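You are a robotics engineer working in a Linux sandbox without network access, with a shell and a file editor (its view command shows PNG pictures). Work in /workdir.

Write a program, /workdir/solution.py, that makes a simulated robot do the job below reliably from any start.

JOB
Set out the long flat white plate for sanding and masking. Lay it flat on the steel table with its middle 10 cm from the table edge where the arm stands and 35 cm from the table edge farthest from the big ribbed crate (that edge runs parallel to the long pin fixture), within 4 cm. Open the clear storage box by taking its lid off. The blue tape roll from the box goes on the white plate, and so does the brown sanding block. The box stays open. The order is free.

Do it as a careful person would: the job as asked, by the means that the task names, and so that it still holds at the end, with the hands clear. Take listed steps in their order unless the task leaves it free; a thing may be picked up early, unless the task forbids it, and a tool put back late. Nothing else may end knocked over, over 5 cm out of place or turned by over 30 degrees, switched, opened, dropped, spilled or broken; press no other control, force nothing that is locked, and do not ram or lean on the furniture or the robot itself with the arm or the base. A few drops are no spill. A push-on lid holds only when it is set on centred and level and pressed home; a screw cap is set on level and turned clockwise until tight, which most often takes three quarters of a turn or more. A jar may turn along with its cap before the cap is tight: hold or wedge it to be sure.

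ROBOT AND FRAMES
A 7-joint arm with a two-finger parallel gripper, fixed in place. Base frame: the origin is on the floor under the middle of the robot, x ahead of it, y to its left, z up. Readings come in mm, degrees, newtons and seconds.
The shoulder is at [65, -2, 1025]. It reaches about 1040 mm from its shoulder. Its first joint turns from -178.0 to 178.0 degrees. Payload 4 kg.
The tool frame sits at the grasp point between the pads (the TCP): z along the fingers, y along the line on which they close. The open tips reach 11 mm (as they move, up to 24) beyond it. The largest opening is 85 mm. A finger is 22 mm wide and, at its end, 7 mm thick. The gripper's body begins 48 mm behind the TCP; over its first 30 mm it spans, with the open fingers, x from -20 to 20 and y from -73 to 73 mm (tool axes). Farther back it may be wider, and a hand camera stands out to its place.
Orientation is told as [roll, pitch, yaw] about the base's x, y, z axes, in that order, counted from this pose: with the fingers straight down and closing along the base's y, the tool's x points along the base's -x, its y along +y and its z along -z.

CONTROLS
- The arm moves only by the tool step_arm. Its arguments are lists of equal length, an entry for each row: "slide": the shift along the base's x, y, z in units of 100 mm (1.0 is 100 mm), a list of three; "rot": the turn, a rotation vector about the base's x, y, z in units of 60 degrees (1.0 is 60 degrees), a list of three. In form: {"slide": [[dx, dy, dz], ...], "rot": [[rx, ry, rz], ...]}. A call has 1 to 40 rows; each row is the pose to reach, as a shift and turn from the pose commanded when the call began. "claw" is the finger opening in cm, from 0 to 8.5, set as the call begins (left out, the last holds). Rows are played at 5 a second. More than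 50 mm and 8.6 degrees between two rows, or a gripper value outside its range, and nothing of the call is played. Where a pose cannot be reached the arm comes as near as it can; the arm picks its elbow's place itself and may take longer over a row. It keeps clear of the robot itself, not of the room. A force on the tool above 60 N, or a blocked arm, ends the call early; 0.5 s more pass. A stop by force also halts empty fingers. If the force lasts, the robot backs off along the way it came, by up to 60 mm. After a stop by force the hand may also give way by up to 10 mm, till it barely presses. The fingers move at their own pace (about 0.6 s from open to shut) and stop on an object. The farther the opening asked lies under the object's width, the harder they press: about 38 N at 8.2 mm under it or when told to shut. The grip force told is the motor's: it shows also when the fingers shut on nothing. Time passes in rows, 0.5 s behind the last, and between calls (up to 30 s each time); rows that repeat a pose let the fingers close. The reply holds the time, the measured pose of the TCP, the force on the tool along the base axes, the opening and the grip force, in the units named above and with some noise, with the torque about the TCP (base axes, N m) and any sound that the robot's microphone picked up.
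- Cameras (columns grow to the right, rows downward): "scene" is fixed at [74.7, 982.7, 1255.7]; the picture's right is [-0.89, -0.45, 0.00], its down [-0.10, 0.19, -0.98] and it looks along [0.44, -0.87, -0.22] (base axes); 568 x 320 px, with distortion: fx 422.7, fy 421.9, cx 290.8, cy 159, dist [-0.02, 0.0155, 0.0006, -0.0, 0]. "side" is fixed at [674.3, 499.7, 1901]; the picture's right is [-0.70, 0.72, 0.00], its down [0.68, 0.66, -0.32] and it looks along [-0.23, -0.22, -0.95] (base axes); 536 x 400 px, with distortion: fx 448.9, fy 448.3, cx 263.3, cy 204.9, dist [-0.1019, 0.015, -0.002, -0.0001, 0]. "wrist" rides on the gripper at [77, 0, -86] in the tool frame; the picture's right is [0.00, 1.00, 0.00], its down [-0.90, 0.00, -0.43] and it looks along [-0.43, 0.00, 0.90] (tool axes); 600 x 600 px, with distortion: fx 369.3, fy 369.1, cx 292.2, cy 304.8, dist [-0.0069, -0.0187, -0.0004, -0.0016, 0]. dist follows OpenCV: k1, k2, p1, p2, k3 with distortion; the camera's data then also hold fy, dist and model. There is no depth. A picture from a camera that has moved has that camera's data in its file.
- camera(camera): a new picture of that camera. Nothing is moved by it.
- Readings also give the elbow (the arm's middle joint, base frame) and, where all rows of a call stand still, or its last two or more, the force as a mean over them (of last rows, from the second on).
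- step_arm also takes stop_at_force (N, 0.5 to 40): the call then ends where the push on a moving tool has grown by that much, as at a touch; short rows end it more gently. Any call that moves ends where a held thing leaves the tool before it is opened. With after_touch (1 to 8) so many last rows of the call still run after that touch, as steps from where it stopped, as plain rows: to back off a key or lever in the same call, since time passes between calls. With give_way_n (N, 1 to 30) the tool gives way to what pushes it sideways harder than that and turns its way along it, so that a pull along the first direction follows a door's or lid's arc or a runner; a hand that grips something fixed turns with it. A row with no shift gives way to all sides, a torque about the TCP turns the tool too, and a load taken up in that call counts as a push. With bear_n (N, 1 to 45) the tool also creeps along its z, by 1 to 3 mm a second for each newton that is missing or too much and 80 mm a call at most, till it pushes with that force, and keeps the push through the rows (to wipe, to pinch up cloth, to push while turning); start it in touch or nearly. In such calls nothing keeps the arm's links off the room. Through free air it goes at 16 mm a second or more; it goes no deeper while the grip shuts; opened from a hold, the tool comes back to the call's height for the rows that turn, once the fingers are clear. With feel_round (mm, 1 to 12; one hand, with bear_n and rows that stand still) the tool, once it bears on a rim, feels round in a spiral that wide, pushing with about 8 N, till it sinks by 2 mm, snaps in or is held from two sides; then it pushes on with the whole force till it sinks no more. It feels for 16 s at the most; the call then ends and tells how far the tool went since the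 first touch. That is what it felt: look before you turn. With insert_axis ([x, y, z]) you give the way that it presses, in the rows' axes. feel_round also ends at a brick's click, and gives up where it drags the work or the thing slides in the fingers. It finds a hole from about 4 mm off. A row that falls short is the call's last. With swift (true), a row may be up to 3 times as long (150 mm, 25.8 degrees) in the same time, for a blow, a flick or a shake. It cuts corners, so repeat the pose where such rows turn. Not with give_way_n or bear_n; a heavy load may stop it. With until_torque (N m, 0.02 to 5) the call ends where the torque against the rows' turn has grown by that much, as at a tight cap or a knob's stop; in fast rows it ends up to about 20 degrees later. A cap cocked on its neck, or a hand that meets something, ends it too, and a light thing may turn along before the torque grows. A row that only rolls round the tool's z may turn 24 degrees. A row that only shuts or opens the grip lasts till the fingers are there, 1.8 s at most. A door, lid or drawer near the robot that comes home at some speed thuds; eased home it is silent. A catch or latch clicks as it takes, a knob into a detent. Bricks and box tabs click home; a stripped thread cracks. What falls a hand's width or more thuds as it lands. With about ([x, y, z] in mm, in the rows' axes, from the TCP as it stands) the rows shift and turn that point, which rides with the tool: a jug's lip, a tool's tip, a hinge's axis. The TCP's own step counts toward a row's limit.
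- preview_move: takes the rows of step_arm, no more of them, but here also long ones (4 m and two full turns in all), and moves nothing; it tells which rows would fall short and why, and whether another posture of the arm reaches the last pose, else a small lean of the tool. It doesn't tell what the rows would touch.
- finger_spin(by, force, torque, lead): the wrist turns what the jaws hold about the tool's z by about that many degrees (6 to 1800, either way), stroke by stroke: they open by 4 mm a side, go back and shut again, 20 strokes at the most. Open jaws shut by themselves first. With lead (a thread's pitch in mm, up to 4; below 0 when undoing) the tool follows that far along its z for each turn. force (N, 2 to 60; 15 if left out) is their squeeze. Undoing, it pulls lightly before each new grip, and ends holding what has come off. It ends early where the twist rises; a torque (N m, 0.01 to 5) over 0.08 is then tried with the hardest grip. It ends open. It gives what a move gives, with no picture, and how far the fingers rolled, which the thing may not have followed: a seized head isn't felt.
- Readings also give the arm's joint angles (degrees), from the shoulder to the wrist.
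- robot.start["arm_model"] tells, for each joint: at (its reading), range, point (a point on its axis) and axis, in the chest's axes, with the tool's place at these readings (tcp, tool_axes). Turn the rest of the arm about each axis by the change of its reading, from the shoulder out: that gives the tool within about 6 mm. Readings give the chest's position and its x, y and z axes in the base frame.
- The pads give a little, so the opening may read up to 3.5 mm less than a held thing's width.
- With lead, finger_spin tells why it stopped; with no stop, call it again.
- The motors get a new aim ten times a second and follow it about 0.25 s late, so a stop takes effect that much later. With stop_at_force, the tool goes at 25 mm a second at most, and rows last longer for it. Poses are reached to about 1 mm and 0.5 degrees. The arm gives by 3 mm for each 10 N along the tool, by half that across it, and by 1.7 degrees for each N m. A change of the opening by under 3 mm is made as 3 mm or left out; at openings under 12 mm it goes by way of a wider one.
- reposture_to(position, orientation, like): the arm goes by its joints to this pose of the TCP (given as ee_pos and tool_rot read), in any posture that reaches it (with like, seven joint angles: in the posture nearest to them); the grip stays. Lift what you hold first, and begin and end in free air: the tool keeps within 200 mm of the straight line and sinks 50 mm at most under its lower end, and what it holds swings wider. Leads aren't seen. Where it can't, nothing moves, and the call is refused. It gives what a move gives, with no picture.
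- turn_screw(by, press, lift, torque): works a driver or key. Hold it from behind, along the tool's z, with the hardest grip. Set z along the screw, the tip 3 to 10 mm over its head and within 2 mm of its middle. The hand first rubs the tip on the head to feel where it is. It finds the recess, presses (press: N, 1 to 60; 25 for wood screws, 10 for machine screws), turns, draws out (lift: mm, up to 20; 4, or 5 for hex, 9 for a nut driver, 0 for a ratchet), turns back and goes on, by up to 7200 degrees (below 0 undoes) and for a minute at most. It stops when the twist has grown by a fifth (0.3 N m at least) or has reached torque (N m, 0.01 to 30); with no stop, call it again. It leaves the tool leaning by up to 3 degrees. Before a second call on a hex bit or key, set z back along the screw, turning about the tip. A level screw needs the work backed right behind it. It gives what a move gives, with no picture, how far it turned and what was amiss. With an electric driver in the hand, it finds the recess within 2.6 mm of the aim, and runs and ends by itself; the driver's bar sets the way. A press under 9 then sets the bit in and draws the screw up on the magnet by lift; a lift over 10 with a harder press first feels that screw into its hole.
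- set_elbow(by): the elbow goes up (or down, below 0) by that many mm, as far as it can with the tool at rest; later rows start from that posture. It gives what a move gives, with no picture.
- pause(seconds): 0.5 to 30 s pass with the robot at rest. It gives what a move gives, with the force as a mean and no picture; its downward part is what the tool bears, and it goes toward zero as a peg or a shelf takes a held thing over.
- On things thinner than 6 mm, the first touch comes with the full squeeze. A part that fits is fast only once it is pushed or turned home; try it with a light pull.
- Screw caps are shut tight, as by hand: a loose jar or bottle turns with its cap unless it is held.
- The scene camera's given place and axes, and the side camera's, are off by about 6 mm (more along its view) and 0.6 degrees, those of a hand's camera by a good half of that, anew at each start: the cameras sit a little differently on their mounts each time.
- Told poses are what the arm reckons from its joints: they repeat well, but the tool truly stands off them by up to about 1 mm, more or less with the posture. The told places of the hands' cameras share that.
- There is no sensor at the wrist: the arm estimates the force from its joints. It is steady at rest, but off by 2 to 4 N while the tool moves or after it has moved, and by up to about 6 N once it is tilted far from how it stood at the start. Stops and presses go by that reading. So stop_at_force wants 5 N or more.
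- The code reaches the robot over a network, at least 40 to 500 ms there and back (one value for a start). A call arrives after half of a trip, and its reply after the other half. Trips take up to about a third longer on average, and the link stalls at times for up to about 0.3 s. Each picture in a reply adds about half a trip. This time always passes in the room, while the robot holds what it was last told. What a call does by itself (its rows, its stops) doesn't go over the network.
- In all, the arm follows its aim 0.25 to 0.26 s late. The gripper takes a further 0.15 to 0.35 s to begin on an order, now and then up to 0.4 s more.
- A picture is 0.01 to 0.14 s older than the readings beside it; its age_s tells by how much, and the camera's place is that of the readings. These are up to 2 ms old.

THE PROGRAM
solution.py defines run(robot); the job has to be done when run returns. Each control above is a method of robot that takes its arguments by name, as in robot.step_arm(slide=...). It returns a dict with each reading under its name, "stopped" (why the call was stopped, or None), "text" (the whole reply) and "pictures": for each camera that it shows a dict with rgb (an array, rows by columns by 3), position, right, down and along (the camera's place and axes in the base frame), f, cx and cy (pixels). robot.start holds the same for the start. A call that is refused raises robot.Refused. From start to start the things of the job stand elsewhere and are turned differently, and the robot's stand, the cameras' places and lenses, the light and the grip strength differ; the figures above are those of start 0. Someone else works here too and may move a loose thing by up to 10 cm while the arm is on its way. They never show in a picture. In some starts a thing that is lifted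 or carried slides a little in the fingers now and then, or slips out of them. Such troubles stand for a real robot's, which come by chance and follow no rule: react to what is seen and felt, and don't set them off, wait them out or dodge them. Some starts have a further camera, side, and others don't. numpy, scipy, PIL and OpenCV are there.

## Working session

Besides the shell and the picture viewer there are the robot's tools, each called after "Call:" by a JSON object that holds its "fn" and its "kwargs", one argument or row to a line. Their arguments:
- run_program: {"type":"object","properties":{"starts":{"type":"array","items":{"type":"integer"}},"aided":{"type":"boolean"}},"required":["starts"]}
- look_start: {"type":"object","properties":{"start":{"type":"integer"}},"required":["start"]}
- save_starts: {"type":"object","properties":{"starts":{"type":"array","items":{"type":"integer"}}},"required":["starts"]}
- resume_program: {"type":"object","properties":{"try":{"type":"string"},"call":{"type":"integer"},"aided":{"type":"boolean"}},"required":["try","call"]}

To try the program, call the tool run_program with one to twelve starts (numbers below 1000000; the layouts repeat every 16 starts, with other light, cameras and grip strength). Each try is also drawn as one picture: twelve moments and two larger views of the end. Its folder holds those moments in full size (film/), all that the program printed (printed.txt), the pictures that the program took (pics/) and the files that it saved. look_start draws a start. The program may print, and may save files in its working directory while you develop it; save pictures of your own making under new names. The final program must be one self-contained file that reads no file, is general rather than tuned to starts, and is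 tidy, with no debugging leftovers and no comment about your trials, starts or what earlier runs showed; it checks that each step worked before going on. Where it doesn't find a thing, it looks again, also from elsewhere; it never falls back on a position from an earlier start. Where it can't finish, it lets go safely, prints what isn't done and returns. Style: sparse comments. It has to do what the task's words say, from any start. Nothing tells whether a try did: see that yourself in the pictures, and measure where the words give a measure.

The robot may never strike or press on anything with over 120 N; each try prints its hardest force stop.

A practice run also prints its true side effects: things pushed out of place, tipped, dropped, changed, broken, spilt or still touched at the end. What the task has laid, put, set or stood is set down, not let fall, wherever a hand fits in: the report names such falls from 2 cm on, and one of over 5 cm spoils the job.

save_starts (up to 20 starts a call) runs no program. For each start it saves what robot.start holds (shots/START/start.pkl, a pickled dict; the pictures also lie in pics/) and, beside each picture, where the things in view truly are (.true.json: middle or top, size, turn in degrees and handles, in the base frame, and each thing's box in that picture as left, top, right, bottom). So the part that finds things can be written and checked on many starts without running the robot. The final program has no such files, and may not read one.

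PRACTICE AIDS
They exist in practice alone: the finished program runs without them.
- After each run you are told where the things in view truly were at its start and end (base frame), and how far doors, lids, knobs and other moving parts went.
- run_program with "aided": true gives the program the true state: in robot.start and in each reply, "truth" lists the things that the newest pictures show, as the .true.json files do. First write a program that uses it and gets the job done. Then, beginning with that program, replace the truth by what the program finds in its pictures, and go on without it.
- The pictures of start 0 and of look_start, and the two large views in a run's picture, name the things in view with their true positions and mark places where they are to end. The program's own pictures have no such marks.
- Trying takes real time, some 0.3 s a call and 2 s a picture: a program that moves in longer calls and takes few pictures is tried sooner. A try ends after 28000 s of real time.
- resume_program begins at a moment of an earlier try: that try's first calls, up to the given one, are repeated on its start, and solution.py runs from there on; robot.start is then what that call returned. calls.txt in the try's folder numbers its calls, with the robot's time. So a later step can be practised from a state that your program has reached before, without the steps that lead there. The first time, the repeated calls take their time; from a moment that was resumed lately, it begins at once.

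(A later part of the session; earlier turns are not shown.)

```bash
cd /workdir; tail -12 runs/010_start3/trace.txt | cut -c1-260; cat runs/010_start0/trace.txt | cut -c1-210
```

```text
      TRUE sealed pack of bushes (686.0, 185.0, 947.0) -174.0 0
      TRUE sealed pack of bushes (675.0, 292.0, 941.0) -174.0 0
27 lay_plate:429 camera 6
      TRUE sealed pack of bushes (686.0, 185.0, 947.0) -174.0 0
      TRUE sealed pack of bushes (675.0, 292.0, 941.0) -174.0 0
28 lay_plate:432 step_ 6 t 50.1 [665.1, 180.0, 1073.2] [0, 2, 180] F [-0.5, -0.2, -6.4] w 75.9 q [17, 49, 3, 26, -2, 103, -16]  
      TRUE flat white plate (664.0, 180.0, 1062.0) 180.0 0
      TRUE sealed pack of bushes (686.0, 185.0, 947.0) -174.0 0
      TRUE sealed pack of bushes (675.0, 292.0, 941.0) -174.0 0
29 lay_plate:436 step_ 24 t 55.7 [352.2, 584.0, 1073.4] [0, 2, -93] F [-1.6, 0.8, -6.9] w 75.9 q [63, 61, -11, 1, 10, 116, 23]  [('out of reach, approached as far as the arm can', 'row 23 (row 23: joint 4, 6 at its end (1 is at the shoulder); short by 13.0 mm 
      TRUE flat white plate (352.0, 584.0, 1062.0) -93.0 0
30 run:585 camera 7
      TRUE flat white plate (620.0, 206.0, 1038.0) 180.0 0
      TRUE clear storage box (642.0, 211.0, 963.0) -174.0 0
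      TRUE tape roll (651.0, 319.0, 990.0) 180.0 0
      TRUE sanding block (360.0, 226.0, 933.0) 180.0 0
      TRUE steel parts dish (360.0, 226.0, 921.0) 180.0 0
1 survey:339 step_ 3 t 1.3 [176.1, 332.7, 1168.4] [0, 0, 0] F [0.1, -0.2, -0.1] w 85.0 q [71, 5, 0, 78, 0, 96, 110]  
2 survey:340 repos 0 t 7.7 [538.0, 41.3, 1340.8] [0, 32, -175] F [0.7, -2.0, -0.8] w 85.0 q [2, 6, -3, 53, 0, 89, 0]  
      TRUE storage box lid (642.0, 211.0, 1026.0) -174.0 0
      TRUE label roll (676.0, 130.0, 960.0) -174.0 90
      TRUE sealed pack of bushes (642.0, 211.0, 947.0) -174.0 0
3 survey:341 step_ 1 t 8.5 [538.5, 42.7, 1338.9] [0, 32, -175] F [0.8, -1.4, -0.4] w 85.0 q [2, 6, -3, 54, 1, 88, 0]  
4 survey:341 pause 0 t 9.7 [538.4, 42.6, 1338.7] [0, 32, -175] F [0.7, -1.2, -0.3] w 85.0 q [2, 6, -3, 54, 1, 88, 0]  
5 survey:341 camera 0
6 survey:341 step_ 8 t 12.3 [544.2, 279.8, 1330.6] [0, 32, -150] F [0.8, -2.8, -0.1] w 85.0 q [21, 19, -18, 39, 9, 91, -4]  
      TRUE sealed pack of bushes (631.0, 318.0, 941.0) -174.0 0
      TRUE sealed pack of bushes (642.0, 211.0, 947.0) -174.0 0
7 survey:341 pause 0 t 13.5 [544.5, 279.5, 1330.5] [0, 32, -150] F [0.8, -2.3, -0.5] w 85.0 q [21, 19, -18, 39, 9, 91, -4]  
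      TRUE sealed pack of bushes (631.0, 318.0, 941.0) -174.0 0
      TRUE sealed pack of bushes (642.0, 211.0, 947.0) -174.0 0
8 survey:341 camera 1
      TRUE sealed pack of bushes (631.0, 318.0, 941.0) -174.0 0
      TRUE sealed pack of bushes (642.0, 211.0, 947.0) -174.0 0
9 survey:341 step_ 11 t 16.8 [287.5, 511.8, 1330.2] [0, 32, -114] F [2.5, 0.2, 1.4] w 85.0 q [52, 20, -29, 39, 16, 91, -6]  
10 survey:341 pause 0 t 17.9 [288.6, 511.7, 1329.7] [0, 32, -114] F [2.5, -0.3, 1.0] w 85.0 q [52, 20, -29, 39, 16, 91, -6]  
11 survey:341 camera 2
12 survey:341 step_ 11 t 21.0 [297.2, 166.2, 1250.5] [0, 20, -145] F [0.7, -0.6, -0.4] w 85.0 q [23, -15, -7, 84, -4, 91, 5]  
13 survey:341 pause 0 t 22.2 [297.2, 166.3, 1250.6] [0, 20, -145] F [0.9, 0.2, -0.4] w 85.0 q [23, -15, -7, 84, -3, 91, 5]  
14 survey:341 camera 3
15 lay_plate:409 step_ 10 t 25.1 [572.2, 187.8, 1195.3] [0, 18, -160] F [0.4, -0.5, -0.5] w 85.0 q [19, 20, -2, 58, 1, 84, 0]  
      TRUE sealed pack of bushes (631.0, 318.0, 941.0) -174.0 0
16 lay_plate:409 pause 0 t 26.2 [571.4, 187.7, 1195.4] [0, 18, -160] F [0.6, -0.7, -0.7] w 85.0 q [19, 20, -2, 58, 1, 84, 0]  
      TRUE sealed pack of bushes (642.0, 211.0, 947.0) -174.0 0
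      TRUE sealed pack of bushes (631.0, 318.0, 941.0) -174.0 0
17 lay_plate:409 camera 4
      TRUE sealed pack of bushes (642.0, 211.0, 947.0) -174.0 0
      TRUE sealed pack of bushes (631.0, 318.0, 941.0) -174.0 0
18 lay_plate:413 step_ 9 t 28.9 [620.0, 206.7, 1099.8] [0, 0, -180] F [0.8, 0.5, -0.3] w 85.0 q [21, 44, 2, 31, -2, 105, -19]  
      TRUE sealed pack of bushes (642.0, 211.0, 947.0) -174.0 0
      TRUE sealed pack of bushes (631.0, 318.0, 941.0) -174.0 0
19 lay_plate:413 step_ 1 t 29.8 [619.6, 205.3, 1081.4] [0, 0, -180] F [1.4, 0.0, -0.3] w 85.0 q [21, 43, 2, 36, -2, 101, -19]  
      TRUE sealed pack of bushes (642.0, 211.0, 947.0) -174.0 0
      TRUE sealed pack of bushes (631.0, 318.0, 941.0) -174.0 0
20 lay_plate:413 pause 0 t 30.9 [619.7, 205.4, 1081.1] [0, 0, -180] F [1.4, 0.0, -0.6] w 85.0 q [21, 43, 2, 36, -2, 101, -19]  
      TRUE sealed pack of bushes (642.0, 211.0, 947.0) -174.0 0
      TRUE sealed pack of bushes (631.0, 318.0, 941.0) -174.0 0
21 lay_plate:413 camera 5
      TRUE sealed pack of bushes (642.0, 211.0, 947.0) -174.0 0
      TRUE sealed pack of bushes (631.0, 318.0, 941.0) -174.0 0
22 lay_plate:421 step_ 1 t 42.8 [620.1, 206.7, 1060.2] [0, 0, -180] F [1.8, 0.0, -0.1] w 85.0 q [21, 42, 2, 42, -2, 96, -19]  
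      TRUE sealed pack of bushes (642.0, 211.0, 947.0) -174.0 0
      TRUE sealed pack of bushes (631.0, 318.0, 941.0) -174.0 0
      TRUE hard rubber pad (997.0, 17.0, 905.0) 178.0 0
23 lay_plate:422 step_ 6 t 44.9 [620.5, 205.8, 1045.9] [0, 0, 180] F [1.0, 0.4, -0.2] w 85.0 q [21, 42, 2, 45, -1, 93, -20] stopped in row 6: the force on the tool changed by as much as was aske [('stopped in r
      TRUE sealed pack of bushes (642.0, 211.0, 947.0) -174.0 0
      TRUE sealed pack of bushes (631.0, 318.0, 941.0) -174.0 0
24 lay_plate:425 step_ 1 t 45.8 [620.3, 206.0, 1048.7] [0, 0, 180] F [1.7, 0.3, -1.4] w 85.0 q [21, 42, 2, 43, -1, 94, -20]  
      TRUE sealed pack of bushes (642.0, 211.0, 947.0) -174.0 0
      TRUE sealed pack of bushes (631.0, 318.0, 941.0) -174.0 0
25 lay_plate:426 step_ 3 t 47.6 [620.0, 206.7, 1049.6] [0, 0, 180] F [-0.7, 1.6, 3.6] w 76.0 q [21, 42, 2, 43, -2, 94, -20]  
      TRUE sealed pack of bushes (642.0, 211.0, 947.0) -174.0 0
      TRUE sealed pack of bushes (631.0, 318.0, 941.0) -174.0 0
26 lay_plate:429 pause 0 t 48.8 [620.0, 206.6, 1049.6] [0, 0, 180] F [-1.0, 1.4, 3.4] w 76.0 q [21, 42, 2, 43, -2, 94, -20]  
      TRUE sealed pack of bushes (642.0, 211.0, 947.0) -174.0 0
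      TRUE sealed pack of bushes (631.0, 318.0, 941.0) -174.0 0
27 lay_plate:429 camera 6
      TRUE sealed pack of bushes (642.0, 211.0, 947.0) -174.0 0
      TRUE sealed pack of bushes (631.0, 318.0, 941.0) -174.0 0
28 lay_plate:432 step_ 6 t 50.9 [620.5, 205.7, 1073.6] [0, 0, 180] F [1.3, -0.3, -6.8] w 76.0 q [21, 43, 2, 38, -2, 99, -20]  
      TRUE flat white plate (620.0, 205.0, 1062.0) -180.0 0
      TRUE sealed pack of bushes (642.0, 211.0, 947.0) -174.0 0
      TRUE sealed pack of bushes (631.0, 318.0, 941.0) -174.0 0
29 lay_plate:436 step_ 19 t 55.5 [339.0, 500.4, 1073.9] [0, 0, -115] F [0.8, 1.1, -6.2] w 76.0 q [56, 39, -13, 46, 8, 96, 0]  
      TRUE flat white plate (339.0, 500.0, 1062.0) -115.0 0
      TRUE sealed pack of bushes (642.0, 211.0, 947.0) -174.0 0
30 lay_plate:437 step_ 10 t 58.1 [341.0, 499.9, 932.2] [0, 0, -115] F [1.5, 0.2, -6.0] w 76.0 q [54, 42, -13, 67, 9, 72, -2]  
      TRUE flat white plate (341.0, 499.0, 921.0) -115.0 0
      TRUE sealed pack of bushes (631.0, 318.0, 941.0) -174.0 0
      TRUE sealed pack of bushes (642.0, 211.0, 947.0) -174.0 0
31 lay_plate:438 pause 0 t 59.2 [341.1, 499.8, 932.9] [0, 0, -115] F [1.3, 0.5, -6.4] w 76.0 q [54, 42, -13, 67, 9, 72, -2]  
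      TRUE sealed pack of bushes (631.0, 318.0, 941.0) -174.0 0
      TRUE sealed pack of bushes (642.0, 211.0, 947.0) -174.0 0
32 lay_plate:438 camera 7
      TRUE sealed pack of bushes (631.0, 318.0, 941.0) -174.0 0
      TRUE sealed pack of bushes (642.0, 211.0, 947.0) -174.0 0
33 lay_plate:439 step_ 7 t 61.5 [340.4, 499.9, 914.9] [0, 0, -115] F [1.8, 0.9, -6.1] w 76.0 q [54, 43, -13, 69, 10, 69, -2] stopped in row 7: the force on the tool changed by as much as was aske [('stopped in 
      TRUE flat white plate (341.0, 500.0, 903.0) -114.0 0
      TRUE sealed pack of bushes (631.0, 318.0, 941.0) -174.0 0
      TRUE sealed pack of bushes (642.0, 211.0, 947.0) -174.0 0
34 lay_plate:441 step_ 3 t 63.6 [340.5, 500.0, 914.8] [0, 0, -115] F [1.8, 1.5, 0.4] w 85.0 q [54, 43, -13, 69, 10, 69, -2]  
      TRUE sealed pack of bushes (631.0, 318.0, 941.0) -174.0 0
      TRUE sealed pack of bushes (642.0, 211.0, 947.0) -174.0 0
35 lay_plate:442 step_ 3 t 64.8 [340.3, 500.4, 955.3] [0, 0, -115] F [1.2, 0.7, -1.0] w 85.0 q [54, 41, -13, 65, 9, 75, -1]  
      TRUE sealed pack of bushes (631.0, 318.0, 941.0) -174.0 0
      TRUE sealed pack of bushes (642.0, 211.0, 947.0) -174.0 0
36 lay_plate:443 step_ 6 t 66.7 [340.1, 499.8, 1099.0] [0, 0, -115] F [1.1, 0.4, -1.5] w 85.0 q [56, 40, -13, 41, 8, 100, 1]  
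      TRUE sealed pack of bushes (631.0, 318.0, 941.0) -174.0 0
      TRUE sealed pack of bushes (642.0, 211.0, 947.0) -174.0 0
37 lay_plate:443 step_ 7 t 68.7 [314.1, 453.8, 1130.9] [0, 18, -120] F [1.5, 0.3, -0.1] w 85.0 q [50, 16, -15, 75, 5, 71, -4]  
      TRUE sealed pack of bushes (631.0, 318.0, 941.0) -174.0 0
      TRUE sealed pack of bushes (642.0, 211.0, 947.0) -174.0 0
38 lay_plate:443 pause 0 t 69.9 [314.1, 454.1, 1130.8] [0, 18, -120] F [1.6, 0.5, -0.2] w 85.0 q [50, 16, -15, 75, 5, 72, -4]  
      TRUE sealed pack of bushes (631.0, 318.0, 941.0) -174.0 0
      TRUE sealed pack of bushes (642.0, 211.0, 947.0) -174.0 0
39 lay_plate:443 camera 8
      TRUE sealed pack of bushes (631.0, 318.0, 941.0) -174.0 0
      TRUE sealed pack of bushes (642.0, 211.0, 947.0) -174.0 0
40 open_box:447 step_ 13 t 73.4 [573.2, 185.2, 1304.9] [0, 22, -160] F [1.1, 0.1, -1.4] w 85.0 q [20, 25, 2, 29, -1, 104, 1]  
      TRUE sealed pack of bushes (631.0, 318.0, 941.0) -174.0 0
41 open_box:447 pause 0 t 74.5 [572.8, 185.4, 1305.0] [0, 22, -160] F [0.8, -0.5, -1.1] w 85.0 q [20, 24, 2, 30, -1, 104, 0]  
      TRUE sealed pack of bushes (642.0, 211.0, 947.0) -174.0 0
      TRUE sealed pack of bushes (631.0, 318.0, 941.0) -174.0 0
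42 open_box:447 camera 9
      TRUE sealed pack of bushes (642.0, 211.0, 947.0) -174.0 0
      TRUE sealed pack of bushes (631.0, 318.0, 941.0) -174.0 0
43 open_box:455 step_ 30 t 83.6 [486.6, 194.9, 1099.7] [54, 0, -84] F [0.6, -2.7, -1.3] w 85.0 q [34, -3, -9, 124, 70, 30, -1]  
      TRUE sealed pack of bushes (642.0, 211.0, 947.0) -174.0 0
      TRUE sealed pack of bushes (631.0, 318.0, 941.0) -174.0 0
44 open_box:455 pause 0 t 84.8 [486.7, 194.9, 1099.8] [54, 0, -84] F [0.4, -2.7, -1.1] w 85.0 q [34, -3, -9, 124, 70, 30, -1]  
      TRUE sealed pack of bushes (642.0, 211.0, 947.0) -174.0 0
      TRUE sealed pack of bushes (631.0, 318.0, 941.0) -174.0 0
45 open_box:455 camera 10
      TRUE sealed pack of bushes (642.0, 211.0, 947.0) -174.0 0
      TRUE sealed pack of bushes (631.0, 318.0, 941.0) -174.0 0
46 open_box:456 step_ 3 t 86.2 [500.8, 196.2, 1037.7] [54, 0, -84] F [1.2, -2.7, 0.1] w 50.3 q [33, 5, -9, 130, 97, 29, -30]  
      TRUE sealed pack of bushes (642.0, 211.0, 947.0) -174.0 0
      TRUE sealed pack of bushes (631.0, 318.0, 941.0) -174.0 0
47 open_box:457 pause 0 t 87.4 [500.6, 196.2, 1038.1] [54, 0, -84] F [1.2, -2.5, 0.2] w 50.3 q [33, 5, -9, 130, 96, 29, -30]  
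      TRUE sealed pack of bushes (642.0, 211.0, 947.0) -174.0 0
      TRUE sealed pack of bushes (631.0, 318.0, 941.0) -174.0 0
48 open_box:457 camera 11
      TRUE sealed pack of bushes (642.0, 211.0, 947.0) -174.0 0
      TRUE sealed pack of bushes (631.0, 318.0, 941.0) -174.0 0
49 open_box:458 step_ 14 t 90.7 [540.4, 199.3, 1037.8] [54, 0, -84] F [-0.4, -2.7, -0.1] w 50.3 q [30, 9, -7, 125, 98, 26, -28] stopped in row 12: the force on the tool changed by as much as was ask [('stopped 
      TRUE sealed pack of bushes (642.0, 211.0, 947.0) -174.0 0
      TRUE sealed pack of bushes (631.0, 318.0, 941.0) -174.0 0
50 open_box:462 step_ 6 t 97.3 [532.5, 199.8, 1035.8] [54, 0, -84] F [4.3, -3.7, -0.7] w 29.2 q [31, 9, -8, 127, 101, 27, -32]  
      TRUE clear storage box (644.0, 211.0, 963.0) -174.0 0
      TRUE storage box lid (644.0, 211.0, 1026.0) -174.0 0
      TRUE sealed pack of bushes (644.0, 211.0, 947.0) -174.0 0
      TRUE sealed pack of bushes (632.0, 318.0, 941.0) -174.0 0
51 open_box:463 step_ 30 t 104.0 [569.1, 203.7, 1159.0] [54, 0, -84] F [2.2, -3.2, -2.2] w 16.8 q [26, 3, -8, 107, 50, 30, 27]  [('heard', 'pop')]
      TRUE storage box lid (664.0, 213.0, 1088.0) -174.0 37
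      TRUE sealed pack of bushes (644.0, 211.0, 947.0) -174.0 0
      TRUE sealed pack of bushes (632.0, 318.0, 941.0) -174.0 0
52 open_box:466 step_ 7 t 106.0 [583.0, 205.6, 1199.7] [54, 0, -84] F [1.9, -3.3, -1.6] w 16.8 q [25, 3, -9, 98, 40, 35, 38]  
      TRUE storage box lid (677.0, 214.0, 1126.0) -174.0 38
      TRUE sealed pack of bushes (644.0, 211.0, 947.0) -174.0 0
      TRUE sealed pack of bushes (632.0, 318.0, 941.0) -174.0 0
53 open_box:467 pause 0 t 107.2 [582.9, 205.7, 1199.5] [54, 0, -84] F [1.9, -3.4, -1.7] w 16.8 q [25, 3, -9, 98, 40, 35, 38]  
      TRUE sealed pack of bushes (644.0, 211.0, 947.0) -174.0 0
      TRUE sealed pack of bushes (632.0, 318.0, 941.0) -174.0 0
54 open_box:467 camera 12
      TRUE sealed pack of bushes (644.0, 211.0, 947.0) -174.0 0
      TRUE sealed pack of bushes (632.0, 318.0, 941.0) -174.0 0
55 open_box:470 step_ 23 t 112.7 [548.0, 616.8, 1200.3] [54, 0, -80] F [1.0, -3.0, -2.1] w 16.8 q [64, 50, -14, 26, 57, 76, 30]  
      TRUE storage box lid (641.0, 632.0, 1128.0) -170.0 38
56 open_box:471 step_ 9 t 115.1 [548.4, 617.8, 1069.2] [54, 0, -80] F [0.8, -3.3, -0.3] w 16.8 q [63, 49, -10, 52, 62, 61, 9]  
      TRUE storage box lid (642.0, 633.0, 997.0) -170.0 38
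      TRUE sealed pack of bushes (644.0, 211.0, 947.0) -174.0 0
57 open_box:472 step_ 7 t 117.2 [547.6, 617.4, 1047.5] [54, 0, -80] F [1.3, -2.7, 0.2] w 16.8 q [64, 49, -9, 54, 63, 59, 6]  
      TRUE storage box lid (641.0, 632.0, 975.0) -170.0 37
      TRUE sealed pack of bushes (632.0, 318.0, 941.0) -174.0 0
      TRUE sealed pack of bushes (644.0, 211.0, 947.0) -174.0 0
58 open_box:474 step_ 6 t 119.6 [558.4, 618.7, 1053.3] [54, 0, -80] F [0.1, -1.9, -0.6] w 44.9 q [62, 50, -10, 51, 61, 60, 10]  
      TRUE storage box lid (646.0, 633.0, 972.0) -170.0 36
      TRUE sealed pack of bushes (632.0, 318.0, 941.0) -174.0 0
      TRUE sealed pack of bushes (644.0, 211.0, 947.0) -174.0 0
59 open_box:475 step_ 20 t 124.3 [528.1, 614.0, 944.0] [54, 0, -80] F [2.4, -2.4, -0.3] w 44.9 q [66, 53, -5, 66, 70, 52, -10]  
      TRUE storage box lid (635.0, 632.0, 918.0) -170.0 5
      TRUE sealed pack of bushes (632.0, 318.0, 941.0) -174.0 0
      TRUE sealed pack of bushes (644.0, 211.0, 947.0) -174.0 0
60 open_box:476 step_ 5 t 125.7 [528.1, 613.6, 936.9] [54, 0, -80] F [0.8, -3.0, 0.6] w 44.9 q [66, 54, -5, 66, 70, 51, -11] stopped in row 4: the force on the tool changed by as much as was aske [('stopped in 
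      TRUE storage box lid (635.0, 632.0, 914.0) -170.0 3
      TRUE sealed pack of bushes (632.0, 318.0, 941.0) -174.0 0
      TRUE sealed pack of bushes (644.0, 211.0, 947.0) -174.0 0
61 open_box:478 step_ 10 t 128.4 [498.8, 608.6, 938.6] [54, 0, -80] F [1.6, -2.4, 0.2] w 44.9 q [69, 52, -4, 70, 71, 52, -15]  
      TRUE storage box lid (634.0, 632.0, 908.0) -170.0 0
      TRUE sealed pack of bushes (632.0, 318.0, 941.0) -174.0 0
      TRUE sealed pack of bushes (644.0, 211.0, 947.0) -174.0 0
62 open_box:479 step_ 3 t 129.6 [483.8, 605.9, 1018.4] [54, 0, -80] F [1.8, -1.8, -0.5] w 44.9 q [69, 46, -7, 67, 66, 58, -6]  
      TRUE sealed pack of bushes (632.0, 318.0, 941.0) -174.0 0
      TRUE sealed pack of bushes (644.0, 211.0, 947.0) -174.0 0
63 open_box:480 step_ 3 t 131.5 [483.7, 605.9, 1017.9] [54, 0, -80] F [1.9, -3.1, -0.6] w 84.6 q [69, 46, -7, 67, 66, 58, -6]  
      TRUE sealed pack of bushes (632.0, 318.0, 941.0) -174.0 0
      TRUE sealed pack of bushes (644.0, 211.0, 947.0) -174.0 0
64 open_box:481 step_ 3 t 132.7 [484.0, 605.9, 1100.5] [54, 0, -80] F [1.1, -1.9, -0.8] w 84.6 q [68, 42, -9, 58, 61, 65, 6]  
      TRUE sealed pack of bushes (632.0, 318.0, 941.0) -174.0 0
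65 open_box:481 step_ 28 t 139.0 [527.9, 525.7, 1203.7] [0, 34, -132] F [2.0, -0.5, -0.6] w 84.6 q [39, 35, -25, 41, 19, 73, -8]  
      TRUE sealed pack of bushes (644.0, 211.0, 947.0) -174.0 0
66 open_box:481 pause 0 t 140.1 [527.7, 526.1, 1203.4] [0, 34, -132] F [2.0, -0.3, -0.9] w 84.6 q [39, 35, -25, 41, 19, 73, -8]  
      TRUE sealed pack of bushes (632.0, 318.0, 941.0) -174.0 0
      TRUE sealed pack of bushes (644.0, 211.0, 947.0) -174.0 0
67 open_box:481 camera 13
      TRUE sealed pack of bushes (632.0, 318.0, 941.0) -174.0 0
      TRUE sealed pack of bushes (644.0, 211.0, 947.0) -174.0 0
68 run:531 step_ 11 t 143.2 [592.0, 192.2, 1259.4] [0, 18, -160] F [1.5, -1.2, -0.1] w 84.6 q [13, 29, -20, 32, 12, 102, -4]  
      TRUE sealed pack of bushes (632.0, 318.0, 941.0) -174.0 0
69 run:531 pause 0 t 144.6 [591.7, 192.6, 1259.2] [0, 18, -160] F [1.5, -0.9, -0.2] w 84.6 q [13, 29, -20, 32, 12, 102, -4]  
      TRUE sealed pack of bushes (644.0, 211.0, 947.0) -174.0 0
      TRUE sealed pack of bushes (632.0, 318.0, 941.0) -174.0 0
70 run:531 camera 14
      TRUE sealed pack of bushes (644.0, 211.0, 947.0) -174.0 0
      TRUE sealed pack of bushes (632.0, 318.0, 941.0) -174.0 0
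71 put_on_plate:497 step_ 6 t 146.9 [606.2, 296.3, 1156.6] [0, 18, -152] F [2.1, -1.4, 0.3] w 84.6 q [20, 33, -21, 46, 14, 85, -7]  
      TRUE sealed pack of bushes (644.0, 211.0, 947.0) -174.0 0
72 put_on_plate:497 pause 0 t 148.0 [606.3, 296.0, 1156.8] [0, 18, -152] F [1.9, -1.5, 0.3] w 84.6 q [20, 33, -21, 46, 14, 85, -7]  
      TRUE sealed pack of bushes (632.0, 318.0, 941.0) -174.0 0
      TRUE sealed pack of bushes (644.0, 211.0, 947.0) -174.0 0
73 put_on_plate:497 camera 15
      TRUE sealed pack of bushes (632.0, 318.0, 941.0) -174.0 0
      TRUE sealed pack of bushes (644.0, 211.0, 947.0) -174.0 0
74 put_on_plate:500 step_ 11 t 151.1 [633.5, 308.9, 1100.2] [0, 10, -114] F [1.2, -0.2, -0.1] w 84.6 q [20, 49, -27, 24, 15, 100, 34]  
      TRUE sealed pack of bushes (632.0, 318.0, 941.0) -174.0 0
      TRUE sealed pack of bushes (644.0, 211.0, 947.0) -174.0 0
75 put_on_plate:500 step_ 2 t 152.3 [651.2, 317.3, 1060.2] [0, 10, -114] F [1.6, 0.3, -0.1] w 84.6 q [20, 52, -26, 26, 16, 96, 34]  
      TRUE sealed pack of bushes (632.0, 318.0, 941.0) -174.0 0
      TRUE sealed pack of bushes (644.0, 211.0, 947.0) -174.0 0
76 put_on_plate:500 pause 0 t 153.4 [651.3, 317.5, 1060.6] [0, 10, -114] F [1.9, 0.1, -0.9] w 84.6 q [20, 52, -26, 26, 16, 96, 34]  
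      TRUE sealed pack of bushes (632.0, 318.0, 941.0) -174.0 0
      TRUE sealed pack of bushes (644.0, 211.0, 947.0) -174.0 0
77 put_on_plate:500 camera 16
      TRUE sealed pack of bushes (632.0, 318.0, 941.0) -174.0 0
      TRUE sealed pack of bushes (644.0, 211.0, 947.0) -174.0 0
78 put_on_plate:506 step_ 1 t 154.6 [651.7, 317.9, 1031.5] [0, 10, -114] F [1.3, -0.4, 0.7] w 84.6 q [18, 51, -28, 34, 17, 90, 32]  
      TRUE sealed pack of bushes (632.0, 318.0, 941.0) -174.0 0
      TRUE sealed pack of bushes (644.0, 211.0, 947.0) -174.0 0
79 put_on_plate:507 step_ 8 t 156.9 [651.0, 319.0, 1000.0] [0, 10, -114] F [2.2, 0.5, -0.3] w 84.6 q [16, 51, -28, 40, 16, 84, 32]  
      TRUE sealed pack of bushes (632.0, 318.0, 941.0) -174.0 0
      TRUE sealed pack of bushes (644.0, 211.0, 947.0) -174.0 0
80 put_on_plate:509 step_ 3 t 158.6 [650.9, 319.0, 1000.3] [0, 10, -114] F [1.7, 0.3, 0.3] w 74.5 q [17, 51, -28, 40, 16, 84, 32]  
      TRUE sealed pack of bushes (632.0, 318.0, 941.0) -174.0 0
      TRUE sealed pack of bushes (644.0, 211.0, 947.0) -174.0 0
81 put_on_plate:512 pause 0 t 159.7 [650.9, 319.0, 1000.3] [0, 10, -114] F [1.5, 0.3, 0.1] w 74.5 q [17, 51, -28, 40, 16, 84, 32]  
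      TRUE sealed pack of bushes (632.0, 318.0, 941.0) -174.0 0
      TRUE sealed pack of bushes (644.0, 211.0, 947.0) -174.0 0
82 put_on_plate:512 camera 17
      TRUE sealed pack of bushes (632.0, 318.0, 941.0) -174.0 0
      TRUE sealed pack of bushes (644.0, 211.0, 947.0) -174.0 0
83 put_on_plate:514 step_ 7 t 162.0 [650.6, 319.4, 1070.1] [0, 10, -114] F [2.4, -0.2, -1.0] w 74.5 q [20, 53, -27, 22, 16, 99, 34]  
      TRUE tape roll (651.0, 320.0, 1060.0) 180.0 0
      TRUE sealed pack of bushes (632.0, 318.0, 941.0) -174.0 0
      TRUE sealed pack of bushes (644.0, 211.0, 947.0) -174.0 0
84 put_on_plate:519 step_ 15 t 165.8 [368.5, 562.1, 1069.5] [0, 10, -119] F [2.5, -0.2, -0.5] w 74.1 q [52, 43, -26, 42, 19, 87, -8]  
      TRUE tape roll (370.0, 563.0, 1059.0) 175.0 0
      TRUE sealed pack of bushes (632.0, 318.0, 941.0) -174.0 0
85 put_on_plate:520 step_ 9 t 168.2 [368.9, 562.3, 948.6] [0, 10, -119] F [0.7, -0.1, 0.2] w 74.1 q [50, 45, -25, 62, 20, 67, -12]  
      TRUE tape roll (370.0, 563.0, 938.0) 175.0 0
      TRUE sealed pack of bushes (644.0, 211.0, 947.0) -174.0 0
86 put_on_plate:521 pause 0 t 169.4 [368.9, 562.3, 948.6] [0, 10, -119] F [0.6, -0.2, 0.1] w 74.1 q [50, 45, -25, 62, 20, 67, -12]  
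      TRUE sealed pack of bushes (632.0, 318.0, 941.0) -174.0 0
      TRUE sealed pack of bushes (644.0, 211.0, 947.0) -174.0 0
87 put_on_plate:521 camera 18
      TRUE sealed pack of bushes (632.0, 318.0, 941.0) -174.0 0
      TRUE sealed pack of bushes (644.0, 211.0, 947.0) -174.0 0
88 put_on_plate:522 step_ 8 t 172.0 [368.6, 561.5, 928.9] [0, 10, -119] F [1.5, -0.5, 0.9] w 74.1 q [49, 46, -25, 64, 20, 64, -12] stopped in row 8: the force on the tool changed by as much as was aske [('stopp
      TRUE tape roll (370.0, 563.0, 918.0) 175.0 0
      TRUE sealed pack of bushes (632.0, 318.0, 941.0) -174.0 0
      TRUE sealed pack of bushes (644.0, 211.0, 947.0) -174.0 0
89 put_on_plate:523 step_ 3 t 173.4 [368.7, 561.6, 928.8] [0, 10, -119] F [1.7, -0.3, 0.7] w 85.0 q [49, 46, -25, 64, 20, 64, -12]  
      TRUE sealed pack of bushes (632.0, 318.0, 941.0) -174.0 0
      TRUE sealed pack of bushes (644.0, 211.0, 947.0) -174.0 0
90 put_on_plate:524 step_ 6 t 175.2 [368.6, 562.4, 979.2] [0, 10, -119] F [0.6, 0.0, 0.1] w 85.0 q [50, 44, -25, 58, 19, 71, -10]  
      TRUE sealed pack of bushes (632.0, 318.0, 941.0) -174.0 0
      TRUE sealed pack of bushes (644.0, 211.0, 947.0) -174.0 0
91 put_on_plate:497 step_ 6 t 177.1 [368.5, 562.2, 1099.2] [0, 10, -119] F [1.9, 0.1, -1.1] w 85.0 q [54, 43, -24, 36, 18, 93, -6]  
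      TRUE sealed pack of bushes (632.0, 318.0, 941.0) -174.0 0
92 put_on_plate:497 step_ 12 t 180.2 [318.7, 194.8, 1102.8] [0, 18, -143] F [1.3, 0.5, 0.5] w 85.0 q [20, -12, -13, 108, -4, 65, 5]  
      TRUE sealed pack of bushes (644.0, 211.0, 947.0) -174.0 0
      TRUE sealed pack of bushes (632.0, 318.0, 941.0) -174.0 0
93 put_on_plate:497 pause 0 t 181.3 [318.8, 194.9, 1102.7] [0, 18, -143] F [1.7, -0.8, 0.3] w 85.0 q [20, -12, -13, 108, -4, 65, 5]  
      TRUE sealed pack of bushes (644.0, 211.0, 947.0) -174.0 0
      TRUE sealed pack of bushes (632.0, 318.0, 941.0) -174.0 0
94 put_on_plate:497 camera 19
      TRUE sealed pack of bushes (644.0, 211.0, 947.0) -174.0 0
      TRUE sealed pack of bushes (632.0, 318.0, 941.0) -174.0 0
95 put_on_plate:500 step_ 13 t 184.8 [360.2, 225.9, 1099.8] [0, 0, 180] F [0.8, 0.8, -0.8] w 85.0 q [21, 9, -19, 87, 3, 84, -40]  
      TRUE sealed pack of bushes (644.0, 211.0, 947.0) -174.0 0
      TRUE sealed pack of bushes (632.0, 318.0, 941.0) -174.0 0
96 put_on_plate:500 step_ 3 t 186.1 [359.3, 225.7, 1001.0] [0, 0, 180] F [2.1, -0.1, -0.2] w 85.0 q [22, 13, -19, 101, 4, 67, -42]  
      TRUE sealed pack of bushes (644.0, 211.0, 947.0) -174.0 0
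      TRUE sealed pack of bushes (632.0, 318.0, 941.0) -174.0 0
97 put_on_plate:500 pause 0 t 187.2 [359.3, 225.6, 1001.4] [0, 0, 180] F [2.4, -0.2, 0.1] w 85.0 q [22, 13, -19, 101, 4, 67, -42]  
      TRUE sealed pack of bushes (644.0, 211.0, 947.0) -174.0 0
      TRUE sealed pack of bushes (632.0, 318.0, 941.0) -174.0 0
98 put_on_plate:500 camera 20
      TRUE sealed pack of bushes (644.0, 211.0, 947.0) -174.0 0
      TRUE sealed pack of bushes (632.0, 318.0, 941.0) -174.0 0
99 put_on_plate:506 step_ 2 t 188.5 [360.2, 226.6, 970.5] [0, 0, 180] F [0.4, 0.2, 0.1] w 85.0 q [22, 15, -18, 105, 5, 61, -43]  
      TRUE sealed pack of bushes (644.0, 211.0, 947.0) -174.0 0
      TRUE sealed pack of bushes (632.0, 318.0, 941.0) -174.0 0
100 put_on_plate:507 step_ 8 t 190.8 [360.6, 225.7, 941.3] [0, 0, 180] F [1.1, -0.3, -0.3] w 85.0 q [22, 17, -18, 108, 6, 56, -44]  
      TRUE sealed pack of bushes (644.0, 211.0, 947.0) -174.0 0
      TRUE sealed pack of bushes (632.0, 318.0, 941.0) -174.0 0
101 put_on_plate:509 step_ 3 t 192.9 [360.6, 226.4, 941.9] [0, 0, 180] F [1.2, -0.5, 2.8] w 62.0 q [23, 17, -18, 108, 7, 56, -44]  
      TRUE sealed pack of bushes (644.0, 211.0, 947.0) -174.0 0
      TRUE sealed pack of bushes (632.0, 318.0, 941.0) -174.0 0
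102 put_on_plate:512 pause 0 t 194.1 [360.6, 226.4, 941.9] [0, 0, 180] F [1.3, -0.5, 2.7] w 62.0 q [23, 17, -18, 108, 7, 56, -44]  
      TRUE sealed pack of bushes (644.0, 211.0, 947.0) -174.0 0
      TRUE sealed pack of bushes (632.0, 318.0, 941.0) -174.0 0
103 put_on_plate:512 camera 21
      TRUE sealed pack of bushes (644.0, 211.0, 947.0) -174.0 0
      TRUE sealed pack of bushes (632.0, 318.0, 941.0) -174.0 0
104 put_on_plate:514 step_ 7 t 196.4 [360.1, 226.0, 1011.7] [0, 0, 180] F [1.3, 0.4, -1.5] w 62.0 q [22, 13, -18, 100, 5, 69, -42]  
      TRUE sanding block (360.0, 226.0, 1003.0) 180.0 1
      TRUE sealed pack of bushes (644.0, 211.0, 947.0) -174.0 0
      TRUE sealed pack of bushes (632.0, 318.0, 941.0) -174.0 0
105 put_on_plate:519 step_ 15 t 200.0 [316.9, 445.4, 1011.5] [0, 0, -114] F [1.8, 0.4, -1.0] w 62.0 q [41, 34, -35, 72, 19, 79, -8]  
      TRUE sanding block (317.0, 445.0, 1003.0) -114.0 1
      TRUE sealed pack of bushes (644.0, 211.0, 947.0) -174.0 0
106 put_on_plate:520 step_ 6 t 201.9 [316.6, 445.0, 949.5] [0, 0, -114] F [1.7, 0.1, -0.4] w 62.0 q [41, 36, -33, 80, 21, 70, -10]  
      TRUE sanding block (317.0, 444.0, 941.0) -114.0 1
      TRUE sealed pack of bushes (632.0, 318.0, 941.0) -174.0 0
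      TRUE sealed pack of bushes (644.0, 211.0, 947.0) -174.0 0
107 put_on_plate:521 pause 0 t 203.0 [316.6, 445.0, 949.9] [0, 0, -114] F [1.6, 0.2, -0.6] w 62.0 q [41, 36, -33, 80, 21, 70, -10]  
      TRUE sealed pack of bushes (632.0, 318.0, 941.0) -174.0 0
      TRUE sealed pack of bushes (644.0, 211.0, 947.0) -174.0 0
108 put_on_plate:521 camera 22
      TRUE sealed pack of bushes (632.0, 318.0, 941.0) -174.0 0
      TRUE sealed pack of bushes (644.0, 211.0, 947.0) -174.0 0
109 put_on_plate:522 step_ 8 t 205.5 [316.7, 444.8, 929.7] [0, 0, -114] F [2.4, -0.5, 0.9] w 62.0 q [41, 38, -33, 82, 21, 67, -11] stopped in row 8: the force on the tool changed by as much as was aske [('stopp
      TRUE sanding block (317.0, 444.0, 922.0) -114.0 1
      TRUE sealed pack of bushes (632.0, 318.0, 941.0) -174.0 0
      TRUE sealed pack of bushes (644.0, 211.0, 947.0) -174.0 0
110 put_on_plate:523 step_ 3 t 207.2 [316.7, 444.8, 929.7] [0, 0, -114] F [2.0, 0.1, -0.1] w 85.0 q [41, 38, -33, 82, 21, 67, -11]  
      TRUE sealed pack of bushes (632.0, 318.0, 941.0) -174.0 0
      TRUE sealed pack of bushes (644.0, 211.0, 947.0) -174.0 0
111 put_on_plate:524 step_ 6 t 209.0 [316.1, 445.1, 979.7] [0, 0, -114] F [0.7, 0.6, -0.5] w 85.0 q [41, 35, -34, 76, 19, 74, -9]  
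      TRUE sealed pack of bushes (632.0, 318.0, 941.0) -174.0 0
      TRUE sealed pack of bushes (644.0, 211.0, 947.0) -174.0 0
112 run:534 step_ 6 t 210.9 [316.0, 444.5, 1100.2] [0, 0, -114] F [1.0, 1.2, -0.9] w 85.0 q [43, 32, -34, 58, 17, 94, -6]  
      TRUE sealed pack of bushes (632.0, 318.0, 941.0) -174.0 0
      TRUE sealed pack of bushes (644.0, 211.0, 947.0) -174.0 0
113 run:534 step_ 7 t 212.9 [315.7, 454.4, 1130.0] [0, 18, -119] F [2.0, -1.0, -0.5] w 85.0 q [37, 18, -35, 75, 14, 72, -10]  
      TRUE sealed pack of bushes (632.0, 318.0, 941.0) -174.0 0
      TRUE sealed pack of bushes (644.0, 211.0, 947.0) -174.0 0
114 run:534 pause 0 t 214.1 [315.6, 454.4, 1130.1] [0, 18, -119] F [2.1, -0.9, -0.5] w 85.0 q [37, 18, -35, 75, 14, 72, -10]  
      TRUE sealed pack of bushes (632.0, 318.0, 941.0) -174.0 0
      TRUE sealed pack of bushes (644.0, 211.0, 947.0) -174.0 0
115 run:534 camera 23
      TRUE sealed pack of bushes (632.0, 318.0, 941.0) -174.0 0
      TRUE sealed pack of bushes (644.0, 211.0, 947.0) -174.0 0
```

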